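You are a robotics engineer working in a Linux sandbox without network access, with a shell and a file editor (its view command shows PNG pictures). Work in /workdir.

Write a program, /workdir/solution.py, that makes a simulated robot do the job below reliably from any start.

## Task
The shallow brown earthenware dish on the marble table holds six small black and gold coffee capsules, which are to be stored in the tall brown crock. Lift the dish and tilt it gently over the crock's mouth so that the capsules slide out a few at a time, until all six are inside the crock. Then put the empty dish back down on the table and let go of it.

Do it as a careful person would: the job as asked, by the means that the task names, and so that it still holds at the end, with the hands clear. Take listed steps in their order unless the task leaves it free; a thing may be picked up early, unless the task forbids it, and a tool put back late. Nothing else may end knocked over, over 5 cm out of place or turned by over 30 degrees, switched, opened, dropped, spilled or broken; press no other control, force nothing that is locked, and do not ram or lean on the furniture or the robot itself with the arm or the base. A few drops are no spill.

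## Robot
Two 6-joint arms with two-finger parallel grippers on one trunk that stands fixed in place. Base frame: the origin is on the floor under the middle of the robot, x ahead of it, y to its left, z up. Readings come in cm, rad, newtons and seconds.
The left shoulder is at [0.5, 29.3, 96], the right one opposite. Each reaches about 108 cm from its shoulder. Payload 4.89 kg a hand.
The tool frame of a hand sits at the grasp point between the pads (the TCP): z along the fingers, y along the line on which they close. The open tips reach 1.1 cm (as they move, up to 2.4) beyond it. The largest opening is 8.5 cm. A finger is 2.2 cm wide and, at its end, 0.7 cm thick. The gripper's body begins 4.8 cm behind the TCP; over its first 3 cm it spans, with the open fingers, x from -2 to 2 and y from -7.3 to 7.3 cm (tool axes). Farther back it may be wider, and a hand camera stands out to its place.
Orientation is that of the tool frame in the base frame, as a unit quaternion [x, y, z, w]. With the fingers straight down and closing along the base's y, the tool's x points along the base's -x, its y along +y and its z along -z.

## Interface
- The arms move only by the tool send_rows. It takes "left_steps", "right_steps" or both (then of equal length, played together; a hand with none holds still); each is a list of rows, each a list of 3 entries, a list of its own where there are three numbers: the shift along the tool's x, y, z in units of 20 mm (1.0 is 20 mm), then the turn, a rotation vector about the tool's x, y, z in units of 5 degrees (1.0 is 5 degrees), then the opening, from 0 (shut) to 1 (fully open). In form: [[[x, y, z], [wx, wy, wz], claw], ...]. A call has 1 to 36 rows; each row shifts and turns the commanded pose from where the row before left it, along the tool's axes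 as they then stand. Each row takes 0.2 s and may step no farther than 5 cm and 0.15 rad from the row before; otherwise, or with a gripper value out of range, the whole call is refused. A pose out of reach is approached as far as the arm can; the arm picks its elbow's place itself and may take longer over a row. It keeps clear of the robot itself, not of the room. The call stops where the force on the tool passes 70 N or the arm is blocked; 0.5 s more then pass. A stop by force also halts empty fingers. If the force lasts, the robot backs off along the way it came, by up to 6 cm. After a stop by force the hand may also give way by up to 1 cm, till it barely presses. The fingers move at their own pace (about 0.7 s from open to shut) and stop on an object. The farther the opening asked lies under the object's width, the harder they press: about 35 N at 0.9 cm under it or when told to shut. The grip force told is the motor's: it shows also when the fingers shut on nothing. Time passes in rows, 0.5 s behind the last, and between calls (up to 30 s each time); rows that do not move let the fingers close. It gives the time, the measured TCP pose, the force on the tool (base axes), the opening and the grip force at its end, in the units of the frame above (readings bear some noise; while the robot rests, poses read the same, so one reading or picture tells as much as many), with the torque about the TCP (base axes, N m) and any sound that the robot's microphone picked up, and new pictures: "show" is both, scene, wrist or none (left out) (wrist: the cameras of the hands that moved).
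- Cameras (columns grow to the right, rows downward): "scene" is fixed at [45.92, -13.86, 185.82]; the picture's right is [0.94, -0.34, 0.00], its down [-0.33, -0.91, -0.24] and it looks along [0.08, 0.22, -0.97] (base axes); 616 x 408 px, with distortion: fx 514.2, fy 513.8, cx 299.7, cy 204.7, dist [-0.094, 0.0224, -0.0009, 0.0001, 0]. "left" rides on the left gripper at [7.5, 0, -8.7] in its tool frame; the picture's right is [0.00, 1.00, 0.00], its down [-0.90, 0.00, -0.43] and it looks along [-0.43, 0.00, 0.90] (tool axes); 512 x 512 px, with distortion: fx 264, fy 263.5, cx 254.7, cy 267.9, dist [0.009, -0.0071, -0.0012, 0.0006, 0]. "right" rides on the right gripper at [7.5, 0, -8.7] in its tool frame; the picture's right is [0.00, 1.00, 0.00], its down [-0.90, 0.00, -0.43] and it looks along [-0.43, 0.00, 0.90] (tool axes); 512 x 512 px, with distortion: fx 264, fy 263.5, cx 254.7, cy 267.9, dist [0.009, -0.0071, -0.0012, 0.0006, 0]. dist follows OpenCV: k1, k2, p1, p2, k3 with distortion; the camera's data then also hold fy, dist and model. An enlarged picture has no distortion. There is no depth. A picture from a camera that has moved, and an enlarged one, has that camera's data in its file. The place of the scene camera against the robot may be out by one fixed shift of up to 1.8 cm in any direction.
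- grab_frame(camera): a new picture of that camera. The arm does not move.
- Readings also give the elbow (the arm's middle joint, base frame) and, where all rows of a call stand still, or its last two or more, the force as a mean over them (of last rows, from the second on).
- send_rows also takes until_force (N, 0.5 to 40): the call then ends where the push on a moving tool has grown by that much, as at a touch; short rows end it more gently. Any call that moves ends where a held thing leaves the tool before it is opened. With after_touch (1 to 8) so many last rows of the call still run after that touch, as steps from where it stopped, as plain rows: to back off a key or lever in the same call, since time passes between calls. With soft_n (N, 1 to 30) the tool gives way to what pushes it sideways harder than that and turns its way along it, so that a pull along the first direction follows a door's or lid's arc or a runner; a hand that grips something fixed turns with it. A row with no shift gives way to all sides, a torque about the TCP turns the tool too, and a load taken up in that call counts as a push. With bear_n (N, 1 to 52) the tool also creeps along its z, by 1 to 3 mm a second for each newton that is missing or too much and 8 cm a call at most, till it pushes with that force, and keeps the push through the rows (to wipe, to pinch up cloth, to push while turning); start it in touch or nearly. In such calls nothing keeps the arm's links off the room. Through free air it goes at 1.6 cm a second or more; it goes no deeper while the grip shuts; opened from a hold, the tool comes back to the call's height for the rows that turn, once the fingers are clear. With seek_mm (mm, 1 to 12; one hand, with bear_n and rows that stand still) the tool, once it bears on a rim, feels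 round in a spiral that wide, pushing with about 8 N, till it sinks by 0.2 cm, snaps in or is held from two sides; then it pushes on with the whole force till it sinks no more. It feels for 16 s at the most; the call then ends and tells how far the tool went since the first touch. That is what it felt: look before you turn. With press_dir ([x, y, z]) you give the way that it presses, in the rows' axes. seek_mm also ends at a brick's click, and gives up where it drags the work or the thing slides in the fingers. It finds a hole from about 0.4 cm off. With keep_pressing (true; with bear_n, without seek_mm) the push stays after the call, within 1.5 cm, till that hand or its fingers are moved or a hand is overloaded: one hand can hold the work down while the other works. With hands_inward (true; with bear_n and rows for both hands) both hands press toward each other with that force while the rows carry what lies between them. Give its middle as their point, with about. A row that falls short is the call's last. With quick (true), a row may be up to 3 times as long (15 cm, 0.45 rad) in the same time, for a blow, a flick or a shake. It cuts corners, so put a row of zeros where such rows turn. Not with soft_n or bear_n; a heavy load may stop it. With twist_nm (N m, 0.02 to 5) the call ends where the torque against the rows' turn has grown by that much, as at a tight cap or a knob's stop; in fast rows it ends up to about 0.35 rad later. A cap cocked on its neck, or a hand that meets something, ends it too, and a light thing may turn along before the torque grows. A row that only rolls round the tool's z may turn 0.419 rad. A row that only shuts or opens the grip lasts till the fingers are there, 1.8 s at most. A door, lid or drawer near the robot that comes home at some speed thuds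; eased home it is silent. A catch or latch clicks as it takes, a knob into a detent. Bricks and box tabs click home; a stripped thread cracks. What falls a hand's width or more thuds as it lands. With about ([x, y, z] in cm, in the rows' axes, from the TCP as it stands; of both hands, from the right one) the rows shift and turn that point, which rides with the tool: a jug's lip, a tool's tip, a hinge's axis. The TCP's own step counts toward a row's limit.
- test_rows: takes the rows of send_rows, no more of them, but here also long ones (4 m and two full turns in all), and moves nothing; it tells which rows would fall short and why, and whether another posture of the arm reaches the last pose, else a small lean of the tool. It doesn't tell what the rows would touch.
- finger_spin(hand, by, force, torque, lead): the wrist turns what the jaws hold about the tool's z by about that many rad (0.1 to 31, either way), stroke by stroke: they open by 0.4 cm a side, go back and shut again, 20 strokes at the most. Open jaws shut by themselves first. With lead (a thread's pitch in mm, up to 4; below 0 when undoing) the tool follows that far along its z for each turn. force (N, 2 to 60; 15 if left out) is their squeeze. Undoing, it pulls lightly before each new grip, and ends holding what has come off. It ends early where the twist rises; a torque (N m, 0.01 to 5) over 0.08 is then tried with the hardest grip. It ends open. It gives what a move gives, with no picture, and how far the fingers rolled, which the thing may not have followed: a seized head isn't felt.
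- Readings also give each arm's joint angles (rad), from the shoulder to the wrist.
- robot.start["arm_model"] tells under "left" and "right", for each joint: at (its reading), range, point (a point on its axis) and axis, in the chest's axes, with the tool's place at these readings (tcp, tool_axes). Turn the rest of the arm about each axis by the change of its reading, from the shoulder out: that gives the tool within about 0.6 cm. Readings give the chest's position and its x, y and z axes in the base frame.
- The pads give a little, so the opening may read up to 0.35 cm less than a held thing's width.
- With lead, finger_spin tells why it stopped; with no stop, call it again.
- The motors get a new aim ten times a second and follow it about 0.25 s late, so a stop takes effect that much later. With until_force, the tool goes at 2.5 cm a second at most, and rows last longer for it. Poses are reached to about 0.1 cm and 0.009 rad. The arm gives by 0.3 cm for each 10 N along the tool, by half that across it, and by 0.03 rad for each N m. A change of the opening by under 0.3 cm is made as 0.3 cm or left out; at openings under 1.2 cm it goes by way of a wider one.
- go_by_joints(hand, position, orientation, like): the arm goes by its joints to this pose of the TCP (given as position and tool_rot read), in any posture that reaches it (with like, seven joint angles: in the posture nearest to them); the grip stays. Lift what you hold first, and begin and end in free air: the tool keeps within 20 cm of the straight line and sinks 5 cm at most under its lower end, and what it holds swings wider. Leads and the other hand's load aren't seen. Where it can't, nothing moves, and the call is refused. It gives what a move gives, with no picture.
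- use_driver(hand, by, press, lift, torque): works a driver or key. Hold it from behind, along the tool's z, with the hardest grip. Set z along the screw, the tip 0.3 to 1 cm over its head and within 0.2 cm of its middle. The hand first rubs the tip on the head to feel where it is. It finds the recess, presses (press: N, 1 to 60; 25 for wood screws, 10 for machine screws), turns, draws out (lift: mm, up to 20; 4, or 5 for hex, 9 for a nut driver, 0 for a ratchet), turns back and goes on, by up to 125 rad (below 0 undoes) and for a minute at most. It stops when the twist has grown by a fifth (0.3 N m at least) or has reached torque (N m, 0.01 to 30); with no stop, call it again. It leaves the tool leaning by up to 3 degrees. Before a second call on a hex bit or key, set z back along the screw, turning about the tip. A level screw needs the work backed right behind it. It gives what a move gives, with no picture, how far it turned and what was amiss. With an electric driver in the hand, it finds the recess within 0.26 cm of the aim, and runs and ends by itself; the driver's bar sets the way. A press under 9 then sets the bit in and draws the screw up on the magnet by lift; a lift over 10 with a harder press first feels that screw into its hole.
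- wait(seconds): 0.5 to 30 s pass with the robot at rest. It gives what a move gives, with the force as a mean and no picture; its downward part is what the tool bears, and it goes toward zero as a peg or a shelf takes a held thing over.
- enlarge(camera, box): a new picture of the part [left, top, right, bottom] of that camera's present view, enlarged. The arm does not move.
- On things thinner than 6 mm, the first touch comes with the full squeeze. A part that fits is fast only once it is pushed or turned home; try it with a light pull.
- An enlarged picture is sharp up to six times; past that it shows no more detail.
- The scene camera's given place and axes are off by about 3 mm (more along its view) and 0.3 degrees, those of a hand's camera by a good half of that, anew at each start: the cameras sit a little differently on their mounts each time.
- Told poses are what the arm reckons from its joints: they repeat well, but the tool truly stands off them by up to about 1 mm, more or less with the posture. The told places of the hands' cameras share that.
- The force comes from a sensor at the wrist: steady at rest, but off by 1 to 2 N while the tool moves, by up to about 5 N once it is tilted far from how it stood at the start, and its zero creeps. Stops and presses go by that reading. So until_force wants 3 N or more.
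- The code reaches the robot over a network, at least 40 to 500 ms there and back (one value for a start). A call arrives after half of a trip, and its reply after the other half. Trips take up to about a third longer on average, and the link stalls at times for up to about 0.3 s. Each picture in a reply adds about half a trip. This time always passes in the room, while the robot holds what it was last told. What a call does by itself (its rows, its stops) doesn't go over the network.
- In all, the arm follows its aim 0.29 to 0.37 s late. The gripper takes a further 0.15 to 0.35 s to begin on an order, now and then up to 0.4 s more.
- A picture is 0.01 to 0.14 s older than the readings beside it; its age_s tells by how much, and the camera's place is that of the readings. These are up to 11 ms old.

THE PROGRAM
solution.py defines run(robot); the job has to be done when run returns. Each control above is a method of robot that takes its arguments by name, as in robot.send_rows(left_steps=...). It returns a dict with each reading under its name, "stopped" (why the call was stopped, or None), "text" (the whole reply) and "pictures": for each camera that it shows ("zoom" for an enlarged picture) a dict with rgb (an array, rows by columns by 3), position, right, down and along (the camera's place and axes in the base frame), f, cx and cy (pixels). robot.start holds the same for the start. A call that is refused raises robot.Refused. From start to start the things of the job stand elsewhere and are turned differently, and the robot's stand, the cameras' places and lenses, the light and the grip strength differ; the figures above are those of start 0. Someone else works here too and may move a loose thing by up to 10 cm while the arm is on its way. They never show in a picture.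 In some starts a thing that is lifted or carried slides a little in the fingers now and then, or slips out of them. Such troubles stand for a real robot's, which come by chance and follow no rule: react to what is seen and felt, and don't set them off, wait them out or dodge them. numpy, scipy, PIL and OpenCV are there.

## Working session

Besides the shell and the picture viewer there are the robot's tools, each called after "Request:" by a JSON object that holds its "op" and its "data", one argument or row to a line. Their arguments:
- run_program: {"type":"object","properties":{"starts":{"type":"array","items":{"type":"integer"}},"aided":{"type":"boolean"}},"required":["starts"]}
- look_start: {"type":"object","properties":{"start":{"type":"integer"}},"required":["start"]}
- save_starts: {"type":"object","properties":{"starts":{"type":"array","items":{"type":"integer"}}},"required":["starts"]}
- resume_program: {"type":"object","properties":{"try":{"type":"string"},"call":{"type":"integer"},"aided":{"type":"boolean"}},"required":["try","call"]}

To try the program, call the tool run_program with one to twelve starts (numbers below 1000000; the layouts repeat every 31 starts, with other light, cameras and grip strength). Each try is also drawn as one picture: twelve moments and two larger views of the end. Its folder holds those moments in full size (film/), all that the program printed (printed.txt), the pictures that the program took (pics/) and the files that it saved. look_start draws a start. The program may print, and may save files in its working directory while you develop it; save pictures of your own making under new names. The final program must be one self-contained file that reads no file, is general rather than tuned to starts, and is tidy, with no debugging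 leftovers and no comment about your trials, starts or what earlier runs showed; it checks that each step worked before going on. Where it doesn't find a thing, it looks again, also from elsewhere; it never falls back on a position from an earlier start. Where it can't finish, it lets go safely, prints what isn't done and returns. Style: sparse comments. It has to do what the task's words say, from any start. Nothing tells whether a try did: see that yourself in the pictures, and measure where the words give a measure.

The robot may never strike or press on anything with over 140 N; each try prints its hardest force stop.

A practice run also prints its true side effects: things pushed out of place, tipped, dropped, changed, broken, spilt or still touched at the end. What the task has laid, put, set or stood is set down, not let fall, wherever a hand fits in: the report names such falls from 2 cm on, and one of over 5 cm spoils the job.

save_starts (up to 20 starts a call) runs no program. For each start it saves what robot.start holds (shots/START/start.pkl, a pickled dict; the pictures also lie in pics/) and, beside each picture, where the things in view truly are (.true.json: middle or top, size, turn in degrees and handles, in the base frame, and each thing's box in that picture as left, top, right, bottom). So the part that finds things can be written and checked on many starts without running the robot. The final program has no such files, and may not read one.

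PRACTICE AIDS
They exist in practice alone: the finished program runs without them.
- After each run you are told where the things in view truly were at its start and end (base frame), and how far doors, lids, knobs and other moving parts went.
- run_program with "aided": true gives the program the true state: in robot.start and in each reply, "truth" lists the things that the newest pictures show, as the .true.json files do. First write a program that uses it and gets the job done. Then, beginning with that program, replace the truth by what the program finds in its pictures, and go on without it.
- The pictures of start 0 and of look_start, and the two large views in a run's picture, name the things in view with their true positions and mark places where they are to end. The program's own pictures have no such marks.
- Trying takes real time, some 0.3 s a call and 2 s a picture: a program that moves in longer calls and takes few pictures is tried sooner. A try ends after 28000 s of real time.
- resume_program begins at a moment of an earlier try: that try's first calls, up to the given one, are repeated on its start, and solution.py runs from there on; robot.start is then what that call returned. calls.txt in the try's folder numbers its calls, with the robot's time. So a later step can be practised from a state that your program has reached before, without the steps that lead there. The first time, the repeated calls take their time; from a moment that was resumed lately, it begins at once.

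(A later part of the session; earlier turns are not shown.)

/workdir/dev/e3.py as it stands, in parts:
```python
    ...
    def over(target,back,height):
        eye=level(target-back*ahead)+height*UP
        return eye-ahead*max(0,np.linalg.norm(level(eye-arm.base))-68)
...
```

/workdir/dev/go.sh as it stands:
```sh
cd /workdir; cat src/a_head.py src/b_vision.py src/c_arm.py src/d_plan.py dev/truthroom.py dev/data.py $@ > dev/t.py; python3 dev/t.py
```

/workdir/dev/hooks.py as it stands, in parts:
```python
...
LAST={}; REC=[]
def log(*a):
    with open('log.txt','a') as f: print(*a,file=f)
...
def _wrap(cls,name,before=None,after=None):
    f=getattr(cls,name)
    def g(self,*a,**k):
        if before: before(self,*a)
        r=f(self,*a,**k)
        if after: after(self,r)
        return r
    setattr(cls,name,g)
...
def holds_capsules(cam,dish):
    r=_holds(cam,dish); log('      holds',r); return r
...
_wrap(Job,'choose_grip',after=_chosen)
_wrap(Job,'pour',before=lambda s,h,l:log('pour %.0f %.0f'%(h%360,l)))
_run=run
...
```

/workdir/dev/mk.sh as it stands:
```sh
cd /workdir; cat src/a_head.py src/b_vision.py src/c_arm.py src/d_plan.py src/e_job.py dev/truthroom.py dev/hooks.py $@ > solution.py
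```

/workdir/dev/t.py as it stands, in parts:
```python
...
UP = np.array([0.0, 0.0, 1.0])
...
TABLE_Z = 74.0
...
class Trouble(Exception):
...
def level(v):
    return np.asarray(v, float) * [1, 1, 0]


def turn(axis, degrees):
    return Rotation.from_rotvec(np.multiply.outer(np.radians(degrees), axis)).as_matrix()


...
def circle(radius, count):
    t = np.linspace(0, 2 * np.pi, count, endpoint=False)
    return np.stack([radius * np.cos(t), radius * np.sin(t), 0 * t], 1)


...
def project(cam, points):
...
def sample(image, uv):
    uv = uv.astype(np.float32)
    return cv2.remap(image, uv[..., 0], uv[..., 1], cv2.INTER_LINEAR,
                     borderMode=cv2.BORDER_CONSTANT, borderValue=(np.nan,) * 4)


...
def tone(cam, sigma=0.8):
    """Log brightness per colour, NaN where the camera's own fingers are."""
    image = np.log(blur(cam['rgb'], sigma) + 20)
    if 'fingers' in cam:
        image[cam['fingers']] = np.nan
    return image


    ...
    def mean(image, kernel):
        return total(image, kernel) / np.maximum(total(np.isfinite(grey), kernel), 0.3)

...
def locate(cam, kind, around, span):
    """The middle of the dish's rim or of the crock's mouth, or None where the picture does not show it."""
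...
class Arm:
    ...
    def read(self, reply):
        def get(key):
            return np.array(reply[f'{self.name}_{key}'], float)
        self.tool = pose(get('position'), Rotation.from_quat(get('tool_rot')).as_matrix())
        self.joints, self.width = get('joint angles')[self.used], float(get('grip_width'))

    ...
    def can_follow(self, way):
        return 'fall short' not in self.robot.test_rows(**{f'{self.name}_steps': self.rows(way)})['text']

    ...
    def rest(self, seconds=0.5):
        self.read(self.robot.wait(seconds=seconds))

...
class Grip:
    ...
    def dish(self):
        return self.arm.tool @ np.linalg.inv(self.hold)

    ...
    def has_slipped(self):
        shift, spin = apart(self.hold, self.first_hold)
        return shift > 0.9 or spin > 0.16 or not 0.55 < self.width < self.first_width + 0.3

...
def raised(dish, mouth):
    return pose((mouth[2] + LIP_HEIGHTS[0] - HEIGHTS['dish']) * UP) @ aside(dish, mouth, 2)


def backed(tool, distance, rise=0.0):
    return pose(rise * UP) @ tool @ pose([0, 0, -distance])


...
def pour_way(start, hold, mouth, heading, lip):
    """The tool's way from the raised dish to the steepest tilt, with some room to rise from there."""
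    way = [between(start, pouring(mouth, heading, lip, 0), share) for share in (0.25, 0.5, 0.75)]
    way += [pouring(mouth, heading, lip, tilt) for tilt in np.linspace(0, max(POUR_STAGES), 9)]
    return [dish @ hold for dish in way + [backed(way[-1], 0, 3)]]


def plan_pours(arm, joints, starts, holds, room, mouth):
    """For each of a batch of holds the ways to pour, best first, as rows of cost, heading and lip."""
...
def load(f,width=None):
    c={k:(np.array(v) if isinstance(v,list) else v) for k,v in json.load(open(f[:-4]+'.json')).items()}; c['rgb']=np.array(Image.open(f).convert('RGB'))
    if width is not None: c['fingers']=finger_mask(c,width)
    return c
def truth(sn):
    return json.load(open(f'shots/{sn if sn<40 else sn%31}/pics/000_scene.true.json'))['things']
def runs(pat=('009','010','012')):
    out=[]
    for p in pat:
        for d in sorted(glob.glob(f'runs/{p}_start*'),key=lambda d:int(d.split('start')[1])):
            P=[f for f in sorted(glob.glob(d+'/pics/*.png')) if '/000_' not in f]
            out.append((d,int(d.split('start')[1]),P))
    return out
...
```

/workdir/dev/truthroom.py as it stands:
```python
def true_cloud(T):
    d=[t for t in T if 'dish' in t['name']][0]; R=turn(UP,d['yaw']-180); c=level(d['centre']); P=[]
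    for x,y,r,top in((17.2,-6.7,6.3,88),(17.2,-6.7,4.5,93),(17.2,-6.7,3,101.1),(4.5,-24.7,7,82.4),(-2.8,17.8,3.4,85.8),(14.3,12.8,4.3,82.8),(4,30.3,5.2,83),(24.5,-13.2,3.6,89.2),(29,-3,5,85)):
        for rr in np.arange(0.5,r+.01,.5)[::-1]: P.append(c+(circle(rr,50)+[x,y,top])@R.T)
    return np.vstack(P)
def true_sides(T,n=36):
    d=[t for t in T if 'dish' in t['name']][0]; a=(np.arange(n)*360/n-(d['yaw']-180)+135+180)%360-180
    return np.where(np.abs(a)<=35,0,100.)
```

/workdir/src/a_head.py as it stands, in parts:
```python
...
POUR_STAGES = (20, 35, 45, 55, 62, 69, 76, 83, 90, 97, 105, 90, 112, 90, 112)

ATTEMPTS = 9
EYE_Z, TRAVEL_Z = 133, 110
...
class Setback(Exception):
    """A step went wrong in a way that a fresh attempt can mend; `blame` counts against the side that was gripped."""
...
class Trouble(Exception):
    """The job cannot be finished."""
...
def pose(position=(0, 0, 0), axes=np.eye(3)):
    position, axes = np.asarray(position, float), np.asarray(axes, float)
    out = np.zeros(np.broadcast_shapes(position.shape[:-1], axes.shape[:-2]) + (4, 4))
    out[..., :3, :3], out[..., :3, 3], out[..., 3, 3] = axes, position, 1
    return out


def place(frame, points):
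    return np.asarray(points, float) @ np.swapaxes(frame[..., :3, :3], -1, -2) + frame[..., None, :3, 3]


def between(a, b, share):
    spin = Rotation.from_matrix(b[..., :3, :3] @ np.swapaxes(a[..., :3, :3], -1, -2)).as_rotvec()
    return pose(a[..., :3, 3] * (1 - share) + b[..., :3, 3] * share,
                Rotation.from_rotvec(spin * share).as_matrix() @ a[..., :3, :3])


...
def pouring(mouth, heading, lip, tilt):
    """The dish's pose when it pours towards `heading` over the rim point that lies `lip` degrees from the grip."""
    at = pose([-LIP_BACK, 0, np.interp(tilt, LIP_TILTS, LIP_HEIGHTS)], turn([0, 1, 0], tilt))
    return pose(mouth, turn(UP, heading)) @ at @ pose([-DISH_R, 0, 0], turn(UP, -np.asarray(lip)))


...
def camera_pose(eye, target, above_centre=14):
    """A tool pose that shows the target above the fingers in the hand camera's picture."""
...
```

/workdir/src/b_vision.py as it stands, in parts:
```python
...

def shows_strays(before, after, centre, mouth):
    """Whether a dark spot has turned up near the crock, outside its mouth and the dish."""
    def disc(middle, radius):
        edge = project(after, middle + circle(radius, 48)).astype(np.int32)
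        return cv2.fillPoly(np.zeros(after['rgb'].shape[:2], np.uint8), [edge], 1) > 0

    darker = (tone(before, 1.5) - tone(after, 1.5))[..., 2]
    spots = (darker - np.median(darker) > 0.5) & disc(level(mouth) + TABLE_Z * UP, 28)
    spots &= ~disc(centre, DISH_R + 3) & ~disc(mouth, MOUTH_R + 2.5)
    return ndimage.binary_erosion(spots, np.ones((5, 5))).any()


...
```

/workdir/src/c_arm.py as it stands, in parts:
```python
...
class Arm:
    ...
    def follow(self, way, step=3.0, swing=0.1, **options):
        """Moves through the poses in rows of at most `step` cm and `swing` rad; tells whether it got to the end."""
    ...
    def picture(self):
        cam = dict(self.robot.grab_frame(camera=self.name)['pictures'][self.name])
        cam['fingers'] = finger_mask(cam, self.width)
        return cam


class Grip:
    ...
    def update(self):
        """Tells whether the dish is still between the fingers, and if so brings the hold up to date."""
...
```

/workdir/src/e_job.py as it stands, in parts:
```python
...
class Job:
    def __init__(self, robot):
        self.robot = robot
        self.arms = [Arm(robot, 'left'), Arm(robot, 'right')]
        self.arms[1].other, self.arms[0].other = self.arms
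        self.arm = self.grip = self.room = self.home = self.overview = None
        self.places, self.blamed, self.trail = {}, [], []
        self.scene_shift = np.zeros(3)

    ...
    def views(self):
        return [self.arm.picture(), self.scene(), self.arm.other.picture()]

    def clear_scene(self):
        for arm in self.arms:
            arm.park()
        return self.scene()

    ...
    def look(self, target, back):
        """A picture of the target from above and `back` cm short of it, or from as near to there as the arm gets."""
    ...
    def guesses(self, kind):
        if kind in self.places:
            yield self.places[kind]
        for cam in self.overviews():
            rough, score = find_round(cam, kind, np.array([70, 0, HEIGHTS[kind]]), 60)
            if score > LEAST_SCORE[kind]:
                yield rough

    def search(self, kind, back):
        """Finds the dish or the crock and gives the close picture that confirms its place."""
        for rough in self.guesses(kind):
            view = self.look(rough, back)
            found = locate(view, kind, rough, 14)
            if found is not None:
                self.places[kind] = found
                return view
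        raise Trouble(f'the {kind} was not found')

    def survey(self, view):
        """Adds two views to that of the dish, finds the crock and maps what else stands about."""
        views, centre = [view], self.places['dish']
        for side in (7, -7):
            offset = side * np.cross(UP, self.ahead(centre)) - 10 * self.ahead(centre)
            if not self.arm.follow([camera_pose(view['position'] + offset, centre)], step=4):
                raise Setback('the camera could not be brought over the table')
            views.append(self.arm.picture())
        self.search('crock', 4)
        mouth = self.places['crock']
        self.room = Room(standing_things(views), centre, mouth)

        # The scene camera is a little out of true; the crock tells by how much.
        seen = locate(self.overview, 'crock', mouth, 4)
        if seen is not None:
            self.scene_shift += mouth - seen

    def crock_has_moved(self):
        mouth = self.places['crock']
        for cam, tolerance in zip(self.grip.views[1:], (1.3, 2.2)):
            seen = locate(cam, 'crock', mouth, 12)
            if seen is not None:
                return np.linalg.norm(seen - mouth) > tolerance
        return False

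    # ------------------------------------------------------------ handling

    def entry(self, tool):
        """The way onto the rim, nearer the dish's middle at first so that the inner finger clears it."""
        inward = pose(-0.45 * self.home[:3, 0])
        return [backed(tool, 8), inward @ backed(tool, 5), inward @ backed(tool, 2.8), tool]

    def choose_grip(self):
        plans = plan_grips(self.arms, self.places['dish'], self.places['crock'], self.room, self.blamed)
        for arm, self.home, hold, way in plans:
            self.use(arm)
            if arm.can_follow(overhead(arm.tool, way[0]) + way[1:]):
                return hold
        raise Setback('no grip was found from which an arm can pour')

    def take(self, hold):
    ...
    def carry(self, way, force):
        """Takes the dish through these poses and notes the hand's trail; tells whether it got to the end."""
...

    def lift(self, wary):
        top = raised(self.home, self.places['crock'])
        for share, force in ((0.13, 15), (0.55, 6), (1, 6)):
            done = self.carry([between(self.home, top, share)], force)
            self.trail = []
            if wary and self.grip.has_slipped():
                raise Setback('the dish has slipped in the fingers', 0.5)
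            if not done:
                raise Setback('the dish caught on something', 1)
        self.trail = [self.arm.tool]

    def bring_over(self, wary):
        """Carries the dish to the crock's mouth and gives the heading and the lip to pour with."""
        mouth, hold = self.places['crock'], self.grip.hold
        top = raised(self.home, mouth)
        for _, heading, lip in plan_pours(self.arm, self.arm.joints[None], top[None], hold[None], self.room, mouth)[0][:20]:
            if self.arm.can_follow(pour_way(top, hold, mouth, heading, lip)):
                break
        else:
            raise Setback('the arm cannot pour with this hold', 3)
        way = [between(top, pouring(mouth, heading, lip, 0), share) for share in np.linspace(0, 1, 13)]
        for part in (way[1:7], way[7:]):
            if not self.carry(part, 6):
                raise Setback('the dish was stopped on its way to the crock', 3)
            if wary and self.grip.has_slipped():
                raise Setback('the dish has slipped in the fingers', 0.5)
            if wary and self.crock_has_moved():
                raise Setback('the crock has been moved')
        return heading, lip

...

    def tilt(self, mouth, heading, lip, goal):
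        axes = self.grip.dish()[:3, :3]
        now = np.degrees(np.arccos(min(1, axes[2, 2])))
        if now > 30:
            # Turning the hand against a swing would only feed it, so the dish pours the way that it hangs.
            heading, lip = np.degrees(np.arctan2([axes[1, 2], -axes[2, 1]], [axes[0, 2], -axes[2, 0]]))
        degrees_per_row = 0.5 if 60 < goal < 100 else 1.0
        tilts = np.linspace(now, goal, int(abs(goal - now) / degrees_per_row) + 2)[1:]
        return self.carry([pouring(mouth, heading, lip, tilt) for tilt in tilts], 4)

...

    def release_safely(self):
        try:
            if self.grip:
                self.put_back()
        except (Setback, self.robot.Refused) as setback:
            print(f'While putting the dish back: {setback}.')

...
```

```bash
cd /workdir; python3 dev/wsum.py runs/024_start* | cut -c1-260; grep -h "short" runs/024*/log.txt | cut -c1-200; tail -1 runs/024_start62/calls.txt; tail -1 runs/024_start53/calls.txt
cat > dev/e5.py <<'EOF'
def run(robot):
    job=Job.__new__(Job)
    import pickle
    s=dict(robot.start); r=robot.wait(seconds=.5); s.update(r)
    print(list(robot.start)[:30])
EOF
cat src/a_head.py src/b_vision.py src/c_arm.py src/d_plan.py src/e_job.py > solution.py; cat >> solution.py <<'EOF'

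def run(robot):
    r=robot.wait(seconds=.5)
    import pickle
    base=pickle.load(open('/workdir/shots/0/start.pkl','rb')) if 'arm_model' not in robot.start else robot.start
    robot.start.update(r); robot.start['arm_model']=base['arm_model']
    job=Job(robot); job.arm=job.arms[1]; job.overview=job.clear_scene()
    job.search('crock',0); m=job.places['crock']
    job.arm.follow([camera_pose(m+[0,0,26],m,10)]); job.arm.picture()
EOF
```

```text
== 024_start106 plan right g200 [(1, -10)] gap 0.5/-0.8 | pour 279 120
    g 27 1.00@50 | err 0.5 tilt 2 sup 0.38 | in 62:1 75:3 84:4 89:5 100:1 104:0 | stops 1 | ld.53 lc.86 sc.81 rd.34 sc.80 sc.50 rd.30
== 024_start41 plan left g235 [(-1, 0)] gap 5.8/4.9 | plan left g240 [(-1, 0)] gap 6.4/5.8 | pour 66 180
    g 25 1.07@58 1.26@81 1.41@88 0.96@171 1.07@180 0.96@232 0.81@300 | err 0.4 tilt -1 sup 0.37 | in 62:1 66:0 76:1 83:6 90:4 97:2 105:0 | stops 2 | rd.51 rc.79 sc.83 ld.30 sc.59 ld.56 lc.86 sc.84 ld.33 sc.55 sc.45 ld.34
== 024_start46 plan right g255 [(-1, -20)] gap 4.7/3.9 | pour 167 195
    g 41 1.09@44 0.99@89 | err 0.8 tilt 4 sup 0.43 | in 62:1 83:3 90:1 | stops 1 | rd.46 rc.82 sc.86 rd.23 sc.83 sc.52 rd.28
== 024_start49 plan left g220 [(-1, 10)] gap 7.9/7.1 | pour 82 180
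    g 44 1.00@54 | err 0.5 tilt -1 sup 0.43 | in 62:1 69:2 83:5 97:4 105:3 | stops 1 | rd.54 rc.86 sc.82 ld.29 sc.71 sc.57 ld.31
== 024_start53 plan right g210 [(1, -10)] gap 7.5/6.4 | pour 272 165
    g 40 1.20@48 | err 0.6 tilt 2 sup 0.39 | in 56:1 83:5 105:3 | stops 1 | rd.51 rc.86 sc.76 rd.36 sc.16! lc.27! sc.62 rd.32
== 024_start62 plan right g255 [(-1, -20)] gap 4.5/3.9 | pour 166 195
    g 37 1.03@49 | err 0.6 tilt 1 sup 0.41 | in 76:3 83:4 90:2 97:0 105:1 | stops 1 | rd.53 rc.84 sc.79 rd.38 sc.78 sc.43 rd.31
== 024_start64 plan right g225 [(1, -10)] gap 3.3/2.6 | pour 270 165
    g 40 1.09@50 1.04@78 0.99@101 0.91@134 | err 0.3 tilt 2 sup 0.41 | in 62:1 83:4 97:2 105:0 | stops 1 | rd.51 rc.86 sc.85 rd.40 sc.19! lc.46 sc.50 rd.33
    test_rows right hand would fall short: row 22, 23 (row 22: the arm would meet the robot's body; short by 2.1 cm and 0.105 rad; no clear posture reaches the last pose from here; it does with the to
    test_rows right hand would fall short: row 22, 23 (row 22: the arm would meet the robot's body; short by 0.8 cm and 0.035 rad; no clear posture reaches the last pose from here; it does with the to
    test_rows right hand would fall short: row 22, 23 (row 22: the arm would meet the robot's body; short by 1.1 cm and 0.052 rad; no clear posture reaches the last pose from here; it does with the to
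    test_rows right hand would fall short: row 22, 23 (row 22: the arm would meet the robot's body; short by 0.3 cm and 0.017 rad; no clear posture reaches the last pose from here; it does with the to
    test_rows right hand would fall short: row 22, 23 (row 22: the arm would meet the robot's body; short by 2.1 cm and 0.105 rad; no clear posture reaches the last pose from here; it does with the to
    test_rows right hand would fall short: row 22, 23 (row 22: the arm would meet the robot's body; short by 2.8 cm and 0.14 rad; no clear posture reaches the last pose from here; it does with the too
    test_rows right hand would fall short: row 22, 23 (row 22: the arm would meet the robot's body; short by 0.6 cm and 0.035 rad; no clear posture reaches the last pose from here; it does with the to
    test_rows right hand would fall short: row 22, 23 (row 22: the arm would meet the robot's body; short by 0.8 cm and 0.035 rad; no clear posture reaches the last pose from here; it does with the to
    test_rows right hand would fall short: row 23 (row 23: the arm would meet the robot's body; short by 2.7 cm and 0.0 rad; no clear posture reaches the last pose from here; it does with the tool tur
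    test_rows right hand would fall short: row 22, 23 (row 22: the arm would meet the robot's body; short by 0.9 cm and 0.052 rad; no clear posture reaches the last pose from here; it does with the to
    test_rows right hand would fall short: row 22, 23 (row 22: the arm would meet the robot's body; short by 0.6 cm and 0.035 rad; no clear posture reaches the last pose from here; it does with the to
    test_rows right hand would fall short: row 22, 23 (row 22: the arm would meet the robot's body; short by 1.1 cm and 0.052 rad; no clear posture reaches the last pose from here; it does with the to
    test_rows right hand would fall short: row 22, 23 (row 22: the arm would meet the robot's body; short by 0.8 cm and 0.035 rad; no clear posture reaches the last pose from here; it does with the to
    test_rows right hand would fall short: row 22, 23 (row 22: the arm would meet the other arm; short by 2.3 cm and 0.105 rad; no clear posture reaches the last pose from here; it does with the tool 
    test_rows right hand would fall short: row 22, 23 (row 22: the arm would meet the robot's body; short by 2.2 cm and 0.105 rad; no clear posture reaches the last pose from here; it does with the to
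    test_rows right hand would fall short: row 22, 23 (row 22: the arm would meet the robot's body; short by 0.8 cm and 0.035 rad; no clear posture reaches the last pose from here; it does with the to
126 216.6 s grab_frame
135 192.3 s grab_frame
```

Request:
{"op": "resume_program", "data": {
  "try": "024_start62",
  "call": 126
}}

```text
start 62: the program ran to its end; ended at 231 s after 7 calls; force stops 0; side effects: none; picture: runs/025_start62/film.png
truly, at the start (base frame, cm): earthenware dish middle [78.1, -6.8, 76.9], turned 180.0 degrees; salting crock middle [57.0, 7.9, 84.3], turned 180.0 degrees; coffee capsule middle [83.1, -9.3, 76.5], turned 101.0 degrees; coffee capsule middle [79.7, -11.8, 76.5], turned 129.0 degrees; coffee capsule middle [83.7, -5.2, 76.5], turned 177.0 degrees; coffee capsule middle [74.1, -6.8, 76.5], turned 180.0 degrees; coffee capsule middle [78.1, -2.8, 76.5], turned 180.0 degrees; coffee capsule middle [78.1, -6.8, 76.5], turned 180.0 degrees
truly, at the end (base frame, cm): earthenware dish middle [78.1, -6.9, 76.9], turned -180.0 degrees; salting crock middle [57.0, 7.9, 84.3], turned 180.0 degrees; coffee capsule middle [60.2, 9.6, 76.4], turned 76.0 degrees; coffee capsule middle [53.5, 5.3, 76.3], turned -67.0 degrees; coffee capsule middle [57.2, 5.4, 76.3], turned 131.0 degrees; coffee capsule middle [57.8, 11.1, 76.3], turned -24.0 degrees; coffee capsule middle [53.8, 8.5, 76.2], turned 8.0 degrees; coffee capsule middle [61.1, 6.0, 76.4], turned -119.0 degrees; ribbed glass middle [75.3, 11.0, 80.0], turned 180.0 degrees; woven place mat middle [55.6, 6.5, 74.2], turned -131.0 degrees; teaspoon middle [82.9, 23.3, 80.1], turned -171.0 degrees; breakfast cup middle [82.1, 23.5, 78.0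], turned 20.0 degrees; red trivet middle [78.1, -6.8, 74.3], turned 180.0 degrees; woven place mat middle [79.6, 24.5, 74.1], turned 97.0 degrees; china hen egg cup middle [92.4, 6.0, 78.4], turned -165.0 degrees
```

Request:
{"op": "resume_program", "data": {
  "try": "024_start53",
  "call": 135
}}

```text
start 53: the program ran to its end; ended at 203 s after 7 calls; force stops 0; side effects: none; picture: runs/026_start53/film.png
truly, at the start (base frame, cm): earthenware dish middle [68.6, -11.8, 76.9], turned 180.0 degrees; salting crock middle [47.5, 2.9, 84.3], turned 180.0 degrees; coffee capsule middle [73.6, -14.3, 76.5], turned 101.0 degrees; coffee capsule middle [70.2, -16.8, 76.5], turned 129.0 degrees; coffee capsule middle [74.2, -10.2, 76.5], turned 177.0 degrees; coffee capsule middle [64.6, -11.8, 76.5], turned 180.0 degrees; coffee capsule middle [68.6, -7.8, 76.5], turned 180.0 degrees; coffee capsule middle [68.6, -11.8, 76.5], turned 180.0 degrees
truly, at the end (base frame, cm): earthenware dish middle [68.6, -11.7, 76.9], turned 180.0 degrees; salting crock middle [47.5, 2.9, 84.3], turned 180.0 degrees; coffee capsule middle [51.5, 4.3, 76.3], turned -83.0 degrees; coffee capsule middle [43.6, 1.4, 76.2], turned 76.0 degrees; coffee capsule middle [45.8, 6.8, 76.3], turned -75.0 degrees; coffee capsule middle [50.9, 6.8, 76.3], turned -152.0 degrees; coffee capsule middle [46.0, -0.4, 76.4], turned 125.0 degrees; coffee capsule middle [44.0, 4.5, 76.3], turned -146.0 degrees; ribbed glass middle [65.8, 6.0, 80.0], turned 180.0 degrees; woven place mat middle [46.1, 1.5, 74.2], turned -131.0 degrees; teaspoon middle [73.4, 18.3, 80.1], turned -171.0 degrees; breakfast cup middle [72.6, 18.5, 78.0], turned 20.0 degrees; woven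 place mat middle [70.1, 19.5, 74.1], turned 97.0 degrees; china hen egg cup middle [82.9, 1.0, 78.4], turned -165.0 degrees
```

```bash
cd /workdir; cat src/a_head.py src/b_vision.py src/c_arm.py src/d_plan.py src/e_job.py > solution.py; python3 -c "import solution"; ls runs/025_start62/pics runs/026_start53/pics | head -30; python3 - <<'EOF'
import glob
from PIL import Image
ims=[]
for d in('025_start62','026_start53'):
    P=[f for f in sorted(glob.glob(f'runs/{d}/pics/*.png')) if 'scene' not in f][-2:]
    ims+=[Image.open(f).convert('RGB').crop((106,50,406,350)) for f in P]
W=Image.new('RGB',(1200,300))
for i,m in enumerate(ims): W.paste(m,(300*i,0))
W.save('dev/a.png')
EOF
```

```text
runs/025_start62/pics:
152_right.json
152_right.png
155_scene.json
155_scene.png
157_right.json
157_right.png
159_right.json
159_right.png

runs/026_start53/pics:
159_right.json
159_right.png
162_scene.json
162_scene.png
164_right.json
164_right.png
166_right.json
166_right.png
```

View /workdir/dev/a.png

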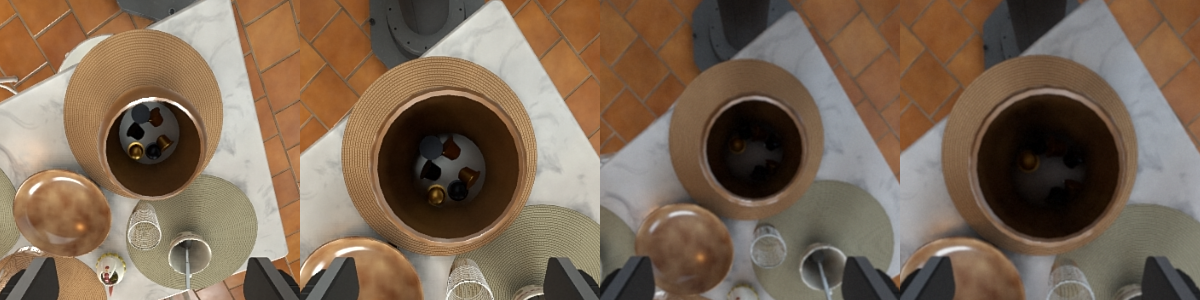

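```bash
cd /workdir; cat > dev/t34.py <<'EOF'
from multiprocessing import Pool
cv2.setNumThreads(1)
def one(d):
    R=pickle.load(open(d+'/rec.pkl','rb')); s=''; top=-1
    for tag,cam,tool,hold,T,w in R:
        D=tool@np.linalg.inv(hold); tilt=np.degrees(np.arccos(min(1,D[2,2]))); m=cam['mouth']
        if np.linalg.norm(level(D[:3,3]-m))>16 or tilt<top-8 or tilt>100: continue
        top=max(top,tilt); s+=' %d:'%tilt
        for c in (cam['scene'],cam['idle'],cam):
            p=locate(c,'crock',m,12)
            s+='-' if p is None else '%d'%min(9,np.linalg.norm(p-m)/0.4)
    return d[5:].replace('_start','/')+s
with Pool(2) as p:
    for o in p.map(one,[d for d,_,_ in runs(('021','024'))]): print(o)
EOF
sh dev/go.sh dev/t34.py
```

```text
021/12 0:-0- 2:0-- 19:0-- 38:0-- 45:0-- 54:0-- 62:0-- 68:--- 69:-0- 82:--- 90:--- 97:00-
021/28 0:0-- 0:0-- 19:0-- 35:0-- 44:0-- 54:0-- 62:0-- 68:-0- 75:-0- 82:-0- 90:-0- 96:-1-
021/30 2:-1- 0:0-- 19:1-- 34:1-- 45:1-- 54:2-- 61:0-- 69:0-- 74:11- 83:21- 89:-0- 97:-1-
021/34 0:--- 0:1-- 19:0-- 34:0-- 44:--- 53:--- 61:01- 69:-1- 75:-0- 82:-1- 89:-0- 96:-0-
021/41 0:-2- 0:09- 0:09- 3:-1- 3:-1- 1:-1- 0:--- 0:--- 4:-2- 5:0-- 5:0--
021/49 0:-0- 0:--- 0:--- 0:-0- 0:--- 0:--- 0:-0- 0:2-- 1:2--
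021/55 0:-0- 0:1-- 19:0-- 35:0-- 44:0-- 55:0-- 61:1-- 68:10- 75:00- 82:00- 89:00- 97:11-
021/75 0:--- 0:001 18:01- 34:00- 45:02- 54:00- 61:21- 70:12- 75:11- 83:22- 89:01- 97:11-
024/41 2:0-- 4:0-- 4:0-- 0:02- 0:0-- 19:0-- 35:0-- 44:1-- 54:0-- 62:1-- 65:01- 75:11- 82:-0- 90:-0- 96:-1-
024/46 2:00- 21:00- 34:00- 44:00- 54:00- 61:20- 68:00- 76:10- 82:-0- 89:-0- 96:-1-
024/49 0:0-- 19:0-- 34:0-- 44:0-- 55:0-- 61:0-- 68:0-- 76:10- 82:00- 89:-0- 97:20-
024/53 1:--0 2:0-- 20:0-- 35:0-- 45:0-- 55:--- 62:0-- 68:0-- 76:0-- 83:0-- 89:00- 97:01-
024/62 0:01- 20:01- 35:02- 45:-1- 54:-1- 61:-2- 69:-2- 75:-1- 82:-2- 90:-1- 97:-1-
024/64 0:-10 0:0-- 19:0-- 34:0-- 44:0-- 54:0-- 61:2-- 68:2-- 76:1-- 82:1-- 87:0-- 96:10-
024/106 0:0-- 18:0-- 35:01- 44:02- 55:01- 61:02- 68:12- 74:12- 84:02- 88:13- 99:14-
```

```bash
cd /workdir; cat > dev/t35.py <<'EOF'
def floor(cam, mouth):
    rings = np.stack([circle(r, 48) for r in np.arange(1, 6.1, 0.5)])
    return sample(tone(cam, 1.2), project(cam, level(mouth) + (TABLE_Z + 2) * UP + rings)).mean(-1)
def looks(d,sn):
    m=level(truth(sn)[1]['centre'])+94.3*UP; out=[]
    for f in sorted(glob.glob(d+'/pics/*.png')):
        if 'scene' in f or '/000_' in f: continue
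        c=json.load(open(f[:-4]+'.json')); p=np.array(c['position'])
        if np.linalg.norm(level(p-m))<6 and abs(p[2]-133)<1:
            c=load(f,8.5); s=locate(c,'crock',m,5); out.append(floor(c,s))
    return out
for a,b,sn in(('024_start62','025_start62',62),('024_start53','026_start53',53)):
    A=looks('runs/'+a,sn)[0]; B=looks('runs/'+b,sn)[-1]; print(sn,np.std(B-A),A.std(),B.std(),A.mean(),B.mean())
for a,sn in(('021_start49',49),('021_start41',41),('024_start41',41),('021_start28',28)):
    A=looks('runs/'+a,sn); print(sn,[np.std(x-A[0]).round(3) for x in A[1:]],[x.std().round(3) for x in A],A[0].mean())
EOF
sh dev/go.sh dev/t35.py
```

```text
Traceback (most recent call last):
  File "/workdir/dev/t.py", line 705, in <module>
    A=looks('runs/'+a,sn)[0]; B=looks('runs/'+b,sn)[-1]; print(sn,np.std(B-A),A.std(),B.std(),A.mean(),B.mean())
      ~~~~~~~~~~~~~~~~~~~^^^
IndexError: list index out of range
```

```bash
cd /workdir; ls runs/024_start62/pics | head -20; ls runs/024_start62/pics | wc -l; python3 - <<'EOF'
import glob,json
for f in sorted(glob.glob('runs/024_start62/pics/*.json'))[:14]:
    c=json.load(open(f)); print(f[-16:],c.get('position'))
EOF
```

```text
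000_left.json
000_left.png
000_right.json
000_right.png
000_scene.json
000_scene.png
004_scene.json
004_scene.png
006_right.json
006_right.png
009_right.json
009_right.png
011_right.json
011_right.png
014_right.json
014_right.png
020_right.json
020_right.png
024_right.json
024_right.png
174
cs/000_left.json [27.72, 16.31, 136.57]
s/000_right.json [37.37, -15.27, 129.22]
s/000_scene.json [62.05, -20.89, 185.25]
s/004_scene.json [62.05, -20.89, 185.25]
s/006_right.json [60.38, -11.2, 132.91]
s/009_right.json [49.13, -6.75, 132.79]
s/011_right.json [52.17, -20.28, 132.95]
s/014_right.json [50.07, 4.36, 132.91]
s/020_right.json [61.09, -20.67, 88.18]
s/024_right.json [65.05, -16.87, 82.12]
s/025_scene.json [62.05, -20.89, 185.25]
cs/026_left.json [25.88, 56.01, 142.03]
s/028_right.json [64.77, -17.04, 84.82]
s/029_scene.json [62.05, -20.89, 185.25]
```

```bash
cd /workdir; sed -i 's/np.linalg.norm(level(p-m))<6 and/np.linalg.norm(level(p-m))<9 and/' dev/t35.py; sed -i "s/A=looks('runs\/'+a,sn)\[0\]/A=looks('runs\/'+a,sn)[-1]/" dev/t35.py; sed -i 's/out.append(floor(c,s))/out+=[floor(c,s)] if s is not None else []/' dev/t35.py; sh dev/go.sh dev/t35.py
```

```text
62 0.45913064 0.187253 0.4322817 4.611451 4.1299014
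53 0.28595206 0.19388951 0.3161379 3.9192939 3.52333
49 [0.027, 0.028, 0.024, 0.026, 0.025] [0.215, 0.214, 0.208, 0.215, 0.212, 0.213] 4.290533Traceback (most recent call last):
  File "/workdir/dev/t.py", line 707, in <module>
    A=looks('runs/'+a,sn); print(sn,[np.std(x-A[0]).round(3) for x in A[1:]],[x.std().round(3) for x in A],A[0].mean())
                                                                                                           ~^^^
IndexError: list index out of range
```

```bash
cd /workdir; rm -rf src_old; cp -r src src_old; python3 - <<'EOF'
def sub(f,a,b):
    s=open(f).read(); assert s.count(a)==1,(f,a,s.count(a)); open(f,'w').write(s.replace(a,b))
sub('src/b_vision.py',"def shows_strays(",'''def crock_floor(cam, mouth):
    rings = np.stack([circle(radius, 48) for radius in np.arange(1, 6.1, 0.5)])
    return sample(tone(cam, 1.2), project(cam, level(mouth) + (TABLE_Z + 2) * UP + rings)).mean(-1)


def shows_strays(''')
f='src/e_job.py'
s=open(f).read()
def cut(a,b,new):
    global s
    i=s.index(a); j=s.index(b,i) if b else len(s); s=s[:i]+new+s[j:]
s=s.replace("self.places, self.blamed, self.trail = {}, [], []","self.places, self.blamed, self.trail, self.floors = {}, [], [], []")
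cut("    def search(self","    def survey",'''    def search(self, kind, back, with_capsules=False):
        """Finds the dish or the crock and gives the close picture that confirms its place."""
        for rough in self.guesses(kind):
            view = self.look(rough, back)
            found = locate(view, kind, rough, 14)
            if found is not None and (not with_capsules or holds_capsules(view, pose(found))):
                self.places[kind] = found
                return view
        raise Trouble(f'the {kind} was not found')

    def look_into_crock(self):
        view = self.search('crock', 4)
        self.floors.append(crock_floor(view, self.places['crock']))

''')
s=s.replace("""        self.search('crock', 4)
        mouth = self.places['crock']
""","""        self.look_into_crock()
        mouth = self.places['crock']
""")
cut("    def crock_has_moved","    # ------------------------------------------------------------ handling",'''    def crock_is_in_place(self):
        mouth = self.places['crock']
        places = (locate(cam, 'crock', mouth, 12) for cam in self.grip.views[1:])
        return any(seen is not None and np.linalg.norm(seen - mouth) < 1.5 for seen in places)

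''')
cut("    def bring_over","    def tilt(self",'''    def choose_pour(self, top):
        """The heading and the lip to pour with, for the hold as it now is."""
        arm, mouth, hold = self.arm, self.places['crock'], self.grip.hold
        pours, = plan_pours(arm, arm.joints[None], top[None], hold[None], self.room, mouth)
        for _, heading, lip in pours[:20]:
            if arm.can_follow(pour_way(top, hold, mouth, heading, lip)):
                return heading, lip
        raise Setback('the arm cannot pour with this hold', 3)

    def bring_over(self, top, heading, lip, wary):
        way = [between(top, pouring(self.places['crock'], heading, lip, 0), share) for share in np.linspace(0, 1, 13)]
        for part in (way[1:7], way[7:]):
            self.advance(part, 6, wary)

    def pour(self, heading, lip, wary):
        rise, confirmed = 0, not wary
        for goal in POUR_STAGES:
            if goal > 50 and not confirmed:
                raise Setback('the crock is not seen where it was')
            while not self.tilt(self.places['crock'] + rise * UP, heading, lip, goal):
                rise += 0.8
                if rise > 2.5:
                    raise Setback('the dish cannot be tilted any farther', 3)
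                self.arm.follow([backed(self.arm.tool, 0, 0.8)], step=0.4)
            confirmed = confirmed or self.crock_is_in_place()
            if goal > 100:
                self.arm.rest(1)
                if not holds_capsules(self.arm.picture(), self.grip.dish()):
                    return

''')
cut("    def lift(self","    def choose_pour",'''    def advance(self, way, force, wary):
        done = self.carry(way, force)
        if wary and self.grip.has_slipped():
            raise Setback('the dish has slipped in the fingers', 0.5)
        if not done:
            raise Setback('the dish was stopped on its way to the crock', 2)

    def lift(self, top, wary):
        for share, force in ((0.13, 15), (0.55, 6), (1, 6)):
            self.trail = []
            self.advance([between(self.home, top, share)], force, wary)

''')
cut("    def release_safely",None,'''    # ------------------------------------------------------------ the whole job

    def try_to_pour(self, view, wary):
        """While `wary`, a slip or a doubt about the crock's place is reason enough to start over."""
        self.survey(view)
        self.take(self.choose_grip())
        top = raised(self.home, self.places['crock'])
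        self.lift(top, wary)
        heading, lip = self.choose_pour(top)
        self.bring_over(top, heading, lip, wary)
        self.pour(heading, lip, wary)

    def attempt(self, step, *arguments):
        try:
            step(*arguments)
        except self.robot.Refused as refusal:
            print(f'Setback: {refusal}.')
        except Setback as setback:
            print(f'Setback: {setback}.')
            if setback.blame:
                self.blamed.append((self.home[:3, 0], setback.blame))

    def check_result(self, first_scene):
        self.look_into_crock()
        if np.nanstd(self.floors[-1] - self.floors[0]) < 0.1:
            raise Trouble('the dish is empty and put back, but no capsules are seen in the crock')
        if shows_strays(first_scene, self.overview, self.places['dish'], self.places['crock']):
            raise Trouble('the dish is empty and put back, but a capsule may have fallen beside the crock')

    def do(self):
        first_scene = self.overview = self.clear_scene()
        view = self.search('dish', 18, with_capsules=True)
        for count in range(ATTEMPTS):
            self.attempt(self.try_to_pour, view, count < WARY_ATTEMPTS)
            if self.grip:
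                self.attempt(self.put_back)
            if self.grip:
                raise Trouble('the dish could not be put back, so it is still in the hand')
            self.overview = self.clear_scene()
            view = self.search('dish', 18)
            if not holds_capsules(view, pose(self.places['dish'])):
                return self.check_result(first_scene)
        raise Trouble('capsules are still in the dish')


def run(robot):
    try:
        Job(robot).do()
        print('Done: the capsules are poured into the crock and the empty dish is back on the table.')
    except (Trouble, robot.Refused) as trouble:
        print(f'Not done: {trouble}.')
''')
open(f,'w').write(s)
sub('src/a_head.py',"ATTEMPTS = 9","ATTEMPTS, WARY_ATTEMPTS = 9, 6")
sub('dev/hooks.py',"before=lambda s,h,l:log(","before=lambda s,h,l,w:log(")
EOF
sed -n '/def watch_dish/,/def release_safely/p' src/e_job.py | sed -n '1,32p;/def tilt/,/the whole job/p'
```

```text
    def watch_dish(self):
        if not self.grip.update():
            self.let_go()
            raise Setback('the dish has slipped out of the fingers', 1)

    def carry(self, way, force):
        """Takes the dish through these poses and notes the hand's trail; tells whether it got to the end."""
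        way = [dish @ self.grip.hold for dish in way]
        done = self.arm.follow(way, step=0.5, swing=0.03, until_force=force)
        nearest = np.argmin([np.dot(apart(self.arm.tool, tool), [1, 20]) for tool in way])
        self.trail += way[:nearest + done]
        self.watch_dish()
        return done

    def advance(self, way, force, wary):
        done = self.carry(way, force)
        if wary and self.grip.has_slipped():
            raise Setback('the dish has slipped in the fingers', 0.5)
        if not done:
            raise Setback('the dish was stopped on its way to the crock', 2)

    def lift(self, top, wary):
        for share, force in ((0.13, 15), (0.55, 6), (1, 6)):
            self.trail = []
            self.advance([between(self.home, top, share)], force, wary)

    def choose_pour(self, top):
        """The heading and the lip to pour with, for the hold as it now is."""
        arm, mouth, hold = self.arm, self.places['crock'], self.grip.hold
        pours, = plan_pours(arm, arm.joints[None], top[None], hold[None], self.room, mouth)
        for _, heading, lip in pours[:20]:
            if arm.can_follow(pour_way(top, hold, mouth, heading, lip)):
    def tilt(self, mouth, heading, lip, goal):
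        axes = self.grip.dish()[:3, :3]
        now = np.degrees(np.arccos(min(1, axes[2, 2])))
        if now > 30:
            # Turning the hand against a swing would only feed it, so the dish pours the way that it hangs.
            heading, lip = np.degrees(np.arctan2([axes[1, 2], -axes[2, 1]], [axes[0, 2], -axes[2, 0]]))
        degrees_per_row = 0.5 if 60 < goal < 100 else 1.0
        tilts = np.linspace(now, goal, int(abs(goal - now) / degrees_per_row) + 2)[1:]
        return self.carry([pouring(mouth, heading, lip, tilt) for tilt in tilts], 4)

    def retrace(self):
        """Takes the hand back along its trail, as much higher as the dish needs to clear the crock."""
        way, self.trail = np.array([self.arm.tool] + self.trail[::-3] + self.trail[:1]), []
        hull = np.vstack([circle(radius, 36) + z * UP for radius, z in DISH_PROFILE])
        for part in np.array_split(way, -(-len(way) // 12)):
            self.watch_dish()
            lowest = place(part @ np.linalg.inv(self.grip.hold), hull)[..., 2].min(1)
            part[:, 2, 3] += np.maximum(self.places['crock'][2] + 2.5 - lowest, 0)
            if not (self.arm.follow(part, step=1.2, swing=0.06) or self.arm.follow(part[-1:], step=0.6, swing=0.03)):
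                raise Trouble('the arm cannot bring the dish back from the crock, so it is still in the hand')

    def put_back(self):
        if len(self.trail) > 1:
            self.retrace()
        for distance in (0, 1.2, -1, 2.5):
            if self.set_down(aside(self.home, self.places['crock'], distance)):
                self.let_go()
                return
            self.arm.follow([backed(self.arm.tool, 0, 3)], step=0.5)
        raise Trouble('the dish could not be set down, so it is still in the hand')

    def set_down(self, spot):
        """Lowers the dish onto the spot and tells whether it stands there."""
        def height():
            return (place(self.grip.dish(), [GRIP_POINT]) - place(spot, [GRIP_POINT]))[0, 2]

        top = raised(spot, self.places['crock'])
        for stop in (between(spot, top, 0.55), between(spot, top, 0.13)):
            if height() > stop[2, 3] - spot[2, 3] + 1:
                self.watch_dish()
                if not self.arm.follow([self.grip.landing(stop)], step=0.5, swing=0.03, until_force=5):
                    break
        self.watch_dish()

        # A dish that sags touches down with its far side first and needs a firmer push to lie flat.
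        for force in (4, 8, 12):
            if height() > 8:
                break
            self.arm.follow([backed(self.grip.landing(spot), 0, -1.5)], step=0.25, swing=0.02, until_force=force)
            if height() < 0.7:
                return True
        return False

    # ------------------------------------------------------------ the whole job
```

```bash
cd /workdir; cat > dev/e6.py <<'EOF'

_n=[0]
def _corrupt(job,r):
    _n[0]+=1; k=int(abs(job.robot.start['left_position'][0])*100)%4; LAST['k']=k
    off=turn(UP,90*k+20)@[8,0,0]
    if _n[0]==1: job.places['dish']=job.places['dish']+off*0.7; log('dish belief moved',off*.7)
    if _n[0]==2: job.places['crock']=job.places['crock']+off; log('crock belief moved',off)
_wrap(Job,'survey',after=_corrupt)
EOF
sh dev/mk.sh dev/e6.py; python3 -c "import solution"
```

```text
(no output)
```

Request:
{"op": "run_program", "data": {
  "starts": [35,36,38,40,60],
  "aided": true
}}

```text
start 35: the program ran to its end; ended at 368 s after 227 calls; force stops 0; side effects: none; picture: runs/027_start35/film.png
truly, at the start (base frame, cm): earthenware dish middle [83.0, -11.8, 76.9], turned 180.0 degrees; salting crock middle [61.9, 2.9, 84.3], turned -180.0 degrees; coffee capsule middle [88.0, -14.3, 76.5], turned 101.0 degrees; coffee capsule middle [84.6, -16.8, 76.5], turned 129.0 degrees; coffee capsule middle [88.6, -10.2, 76.5], turned 177.0 degrees; coffee capsule middle [79.0, -11.8, 76.5], turned 180.0 degrees; coffee capsule middle [83.0, -7.8, 76.5], turned 180.0 degrees; coffee capsule middle [83.0, -11.8, 76.5], turned 180.0 degrees
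truly, at the end (base frame, cm): earthenware dish middle [82.8, -10.6, 76.9], turned -175.0 degrees; salting crock middle [61.9, 2.9, 84.3], turned -180.0 degrees; coffee capsule middle [58.8, 0.0, 76.2], turned 94.0 degrees; coffee capsule middle [57.4, 3.3, 76.2], turned -163.0 degrees; coffee capsule middle [61.9, 7.1, 76.3], turned -158.0 degrees; coffee capsule middle [64.6, 4.8, 76.4], turned -143.0 degrees; coffee capsule middle [62.6, -0.2, 76.3], turned -161.0 degrees; coffee capsule middle [57.9, 5.9, 76.4], turned -1.0 degrees
Setback: the dish is not seen where it was.
Setback: the crock is not seen where it was.
Done: the capsules are poured into the crock and the empty dish is back on the table.

start 36: the program ran to its end; ended at 581 s after 291 calls; force stops 0; side effects: none; picture: runs/027_start36/film.png
truly, at the start (base frame, cm): earthenware dish middle [70.8, -11.8, 76.9], turned 180.0 degrees; salting crock middle [49.7, 2.9, 84.3], turned 180.0 degrees; coffee capsule middle [75.8, -14.3, 76.5], turned 101.0 degrees; coffee capsule middle [72.4, -16.8, 76.5], turned 129.0 degrees; coffee capsule middle [76.4, -10.2, 76.5], turned 177.0 degrees; coffee capsule middle [66.8, -11.8, 76.5], turned 180.0 degrees; coffee capsule middle [70.8, -7.8, 76.5], turned 180.0 degrees; coffee capsule middle [70.8, -11.8, 76.5], turned 180.0 degrees
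truly, at the end (base frame, cm): earthenware dish middle [69.4, -10.7, 76.9], turned -177.0 degrees; salting crock middle [49.7, 2.9, 84.3], turned 180.0 degrees; coffee capsule middle [48.6, 6.8, 76.4], turned -13.0 degrees; coffee capsule middle [45.7, 1.8, 76.2], turned -98.0 degrees; coffee capsule middle [50.8, -0.4, 76.3], turned 18.0 degrees; coffee capsule middle [53.5, 4.9, 76.3], turned 0.0 degrees; coffee capsule middle [53.8, 1.3, 76.3], turned 157.0 degrees; coffee capsule middle [47.5, -0.5, 76.2], turned -179.0 degrees
Setback: the dish is not seen where it was.
Setback: the crock is not seen where it was.
Setback: the dish was stopped on its way to the crock.
Done: the capsules are poured into the crock and the empty dish is back on the table.

start 38: the program ran to its end; ended at 459 s after 229 calls; force stops 0; side effects: none; picture: runs/027_start38/film.png
truly, at the start (base frame, cm): earthenware dish middle [77.9, -6.8, 76.9], turned 180.0 degrees; salting crock middle [56.8, 7.9, 84.3], turned 180.0 degrees; coffee capsule middle [82.9, -9.3, 76.5], turned 101.0 degrees; coffee capsule middle [79.5, -11.8, 76.5], turned 129.0 degrees; coffee capsule middle [83.5, -5.2, 76.5], turned 177.0 degrees; coffee capsule middle [73.9, -6.8, 76.5], turned 180.0 degrees; coffee capsule middle [77.9, -2.8, 76.5], turned 180.0 degrees; coffee capsule middle [77.9, -6.8, 76.5], turned 180.0 degrees
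truly, at the end (base frame, cm): earthenware dish middle [77.0, -6.2, 76.9], turned -175.0 degrees; salting crock middle [56.8, 7.9, 84.3], turned 180.0 degrees; coffee capsule middle [55.3, 12.2, 76.4], turned 8.0 degrees; coffee capsule middle [52.7, 7.3, 76.2], turned 87.0 degrees; coffee capsule middle [61.0, 6.6, 76.3], turned -103.0 degrees; coffee capsule middle [61.7, 9.4, 76.3], turned 38.0 degrees; coffee capsule middle [58.4, 3.8, 76.4], turned 171.0 degrees; coffee capsule middle [52.6, 10.7, 77.2], turned -100.0 degrees
Setback: the dish is not seen where it was.
Setback: the crock is not seen where it was.
Done: the capsules are poured into the crock and the empty dish is back on the table.

start 40: the program ran to its end; ended at 799 s after 520 calls; force stops 0; side effects: none; picture: runs/027_start40/film.png
truly, at the start (base frame, cm): earthenware dish middle [67.2, -6.8, 76.9], turned 180.0 degrees; salting crock middle [46.1, 7.9, 84.3], turned 180.0 degrees; coffee capsule middle [72.2, -9.3, 76.5], turned 101.0 degrees; coffee capsule middle [68.8, -11.8, 76.5], turned 129.0 degrees; coffee capsule middle [72.8, -5.2, 76.5], turned 177.0 degrees; coffee capsule middle [63.2, -6.8, 76.5], turned 180.0 degrees; coffee capsule middle [67.2, -2.8, 76.5], turned 180.0 degrees; coffee capsule middle [67.2, -6.8, 76.5], turned 180.0 degrees
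truly, at the end (base frame, cm): earthenware dish middle [65.1, -6.2, 76.9], turned -170.0 degrees; salting crock middle [46.1, 7.9, 84.3], turned 180.0 degrees; coffee capsule middle [48.5, 4.4, 76.3], turned 150.0 degrees; coffee capsule middle [44.7, 3.2, 76.2], turned -29.0 degrees; coffee capsule middle [49.0, 8.8, 76.4], turned -3.0 degrees; coffee capsule middle [42.3, 10.6, 76.4], turned -72.0 degrees; coffee capsule middle [46.2, 10.0, 76.3], turned -145.0 degrees; coffee capsule middle [47.8, 12.3, 77.2], turned 162.0 degrees
Setback: the dish is not seen where it was.
Setback: the crock is not seen where it was.
Setback: the crock is not seen where it was.
Setback: the crock is not seen where it was.
Setback: the crock is not seen where it was.
Setback: the crock is not seen where it was.
Done: the capsules are poured into the crock and the empty dish is back on the table.

start 60: the program ran to its end; ended at 377 s after 222 calls; force stops 0; side effects: none; picture: runs/027_start60/film.png
truly, at the start (base frame, cm): earthenware dish middle [96.9, 2.5, 76.9], turned -135.0 degrees; salting crock middle [71.6, -2.0, 84.3], turned -135.0 degrees; coffee capsule middle [102.2, 4.3, 76.5], turned 146.0 degrees; coffee capsule middle [101.6, 0.1, 76.5], turned 174.0 degrees; coffee capsule middle [99.8, 7.6, 76.5], turned -138.0 degrees; coffee capsule middle [94.1, -0.3, 76.5], turned -135.0 degrees; coffee capsule middle [94.1, 5.3, 76.5], turned -135.0 degrees; coffee capsule middle [96.9, 2.5, 76.5], turned -135.0 degrees
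truly, at the end (base frame, cm): earthenware dish middle [95.4, 2.9, 76.9], turned -126.0 degrees; salting crock middle [71.6, -2.0, 84.3], turned -135.0 degrees; coffee capsule middle [71.4, -1.1, 76.3], turned 12.0 degrees; coffee capsule middle [73.6, -5.7, 76.2], turned 46.0 degrees; coffee capsule middle [68.4, -1.0, 76.4], turned 3.0 degrees; coffee capsule middle [74.8, 1.1, 76.3], turned 123.0 degrees; coffee capsule middle [70.2, -5.5, 76.3], turned -73.0 degrees; coffee capsule middle [75.0, -1.7, 76.3], turned -12.0 degrees
Setback: the dish is not seen where it was.
Setback: the crock is not seen where it was.
Done: the capsules are poured into the crock and the empty dish is back on the table.
```

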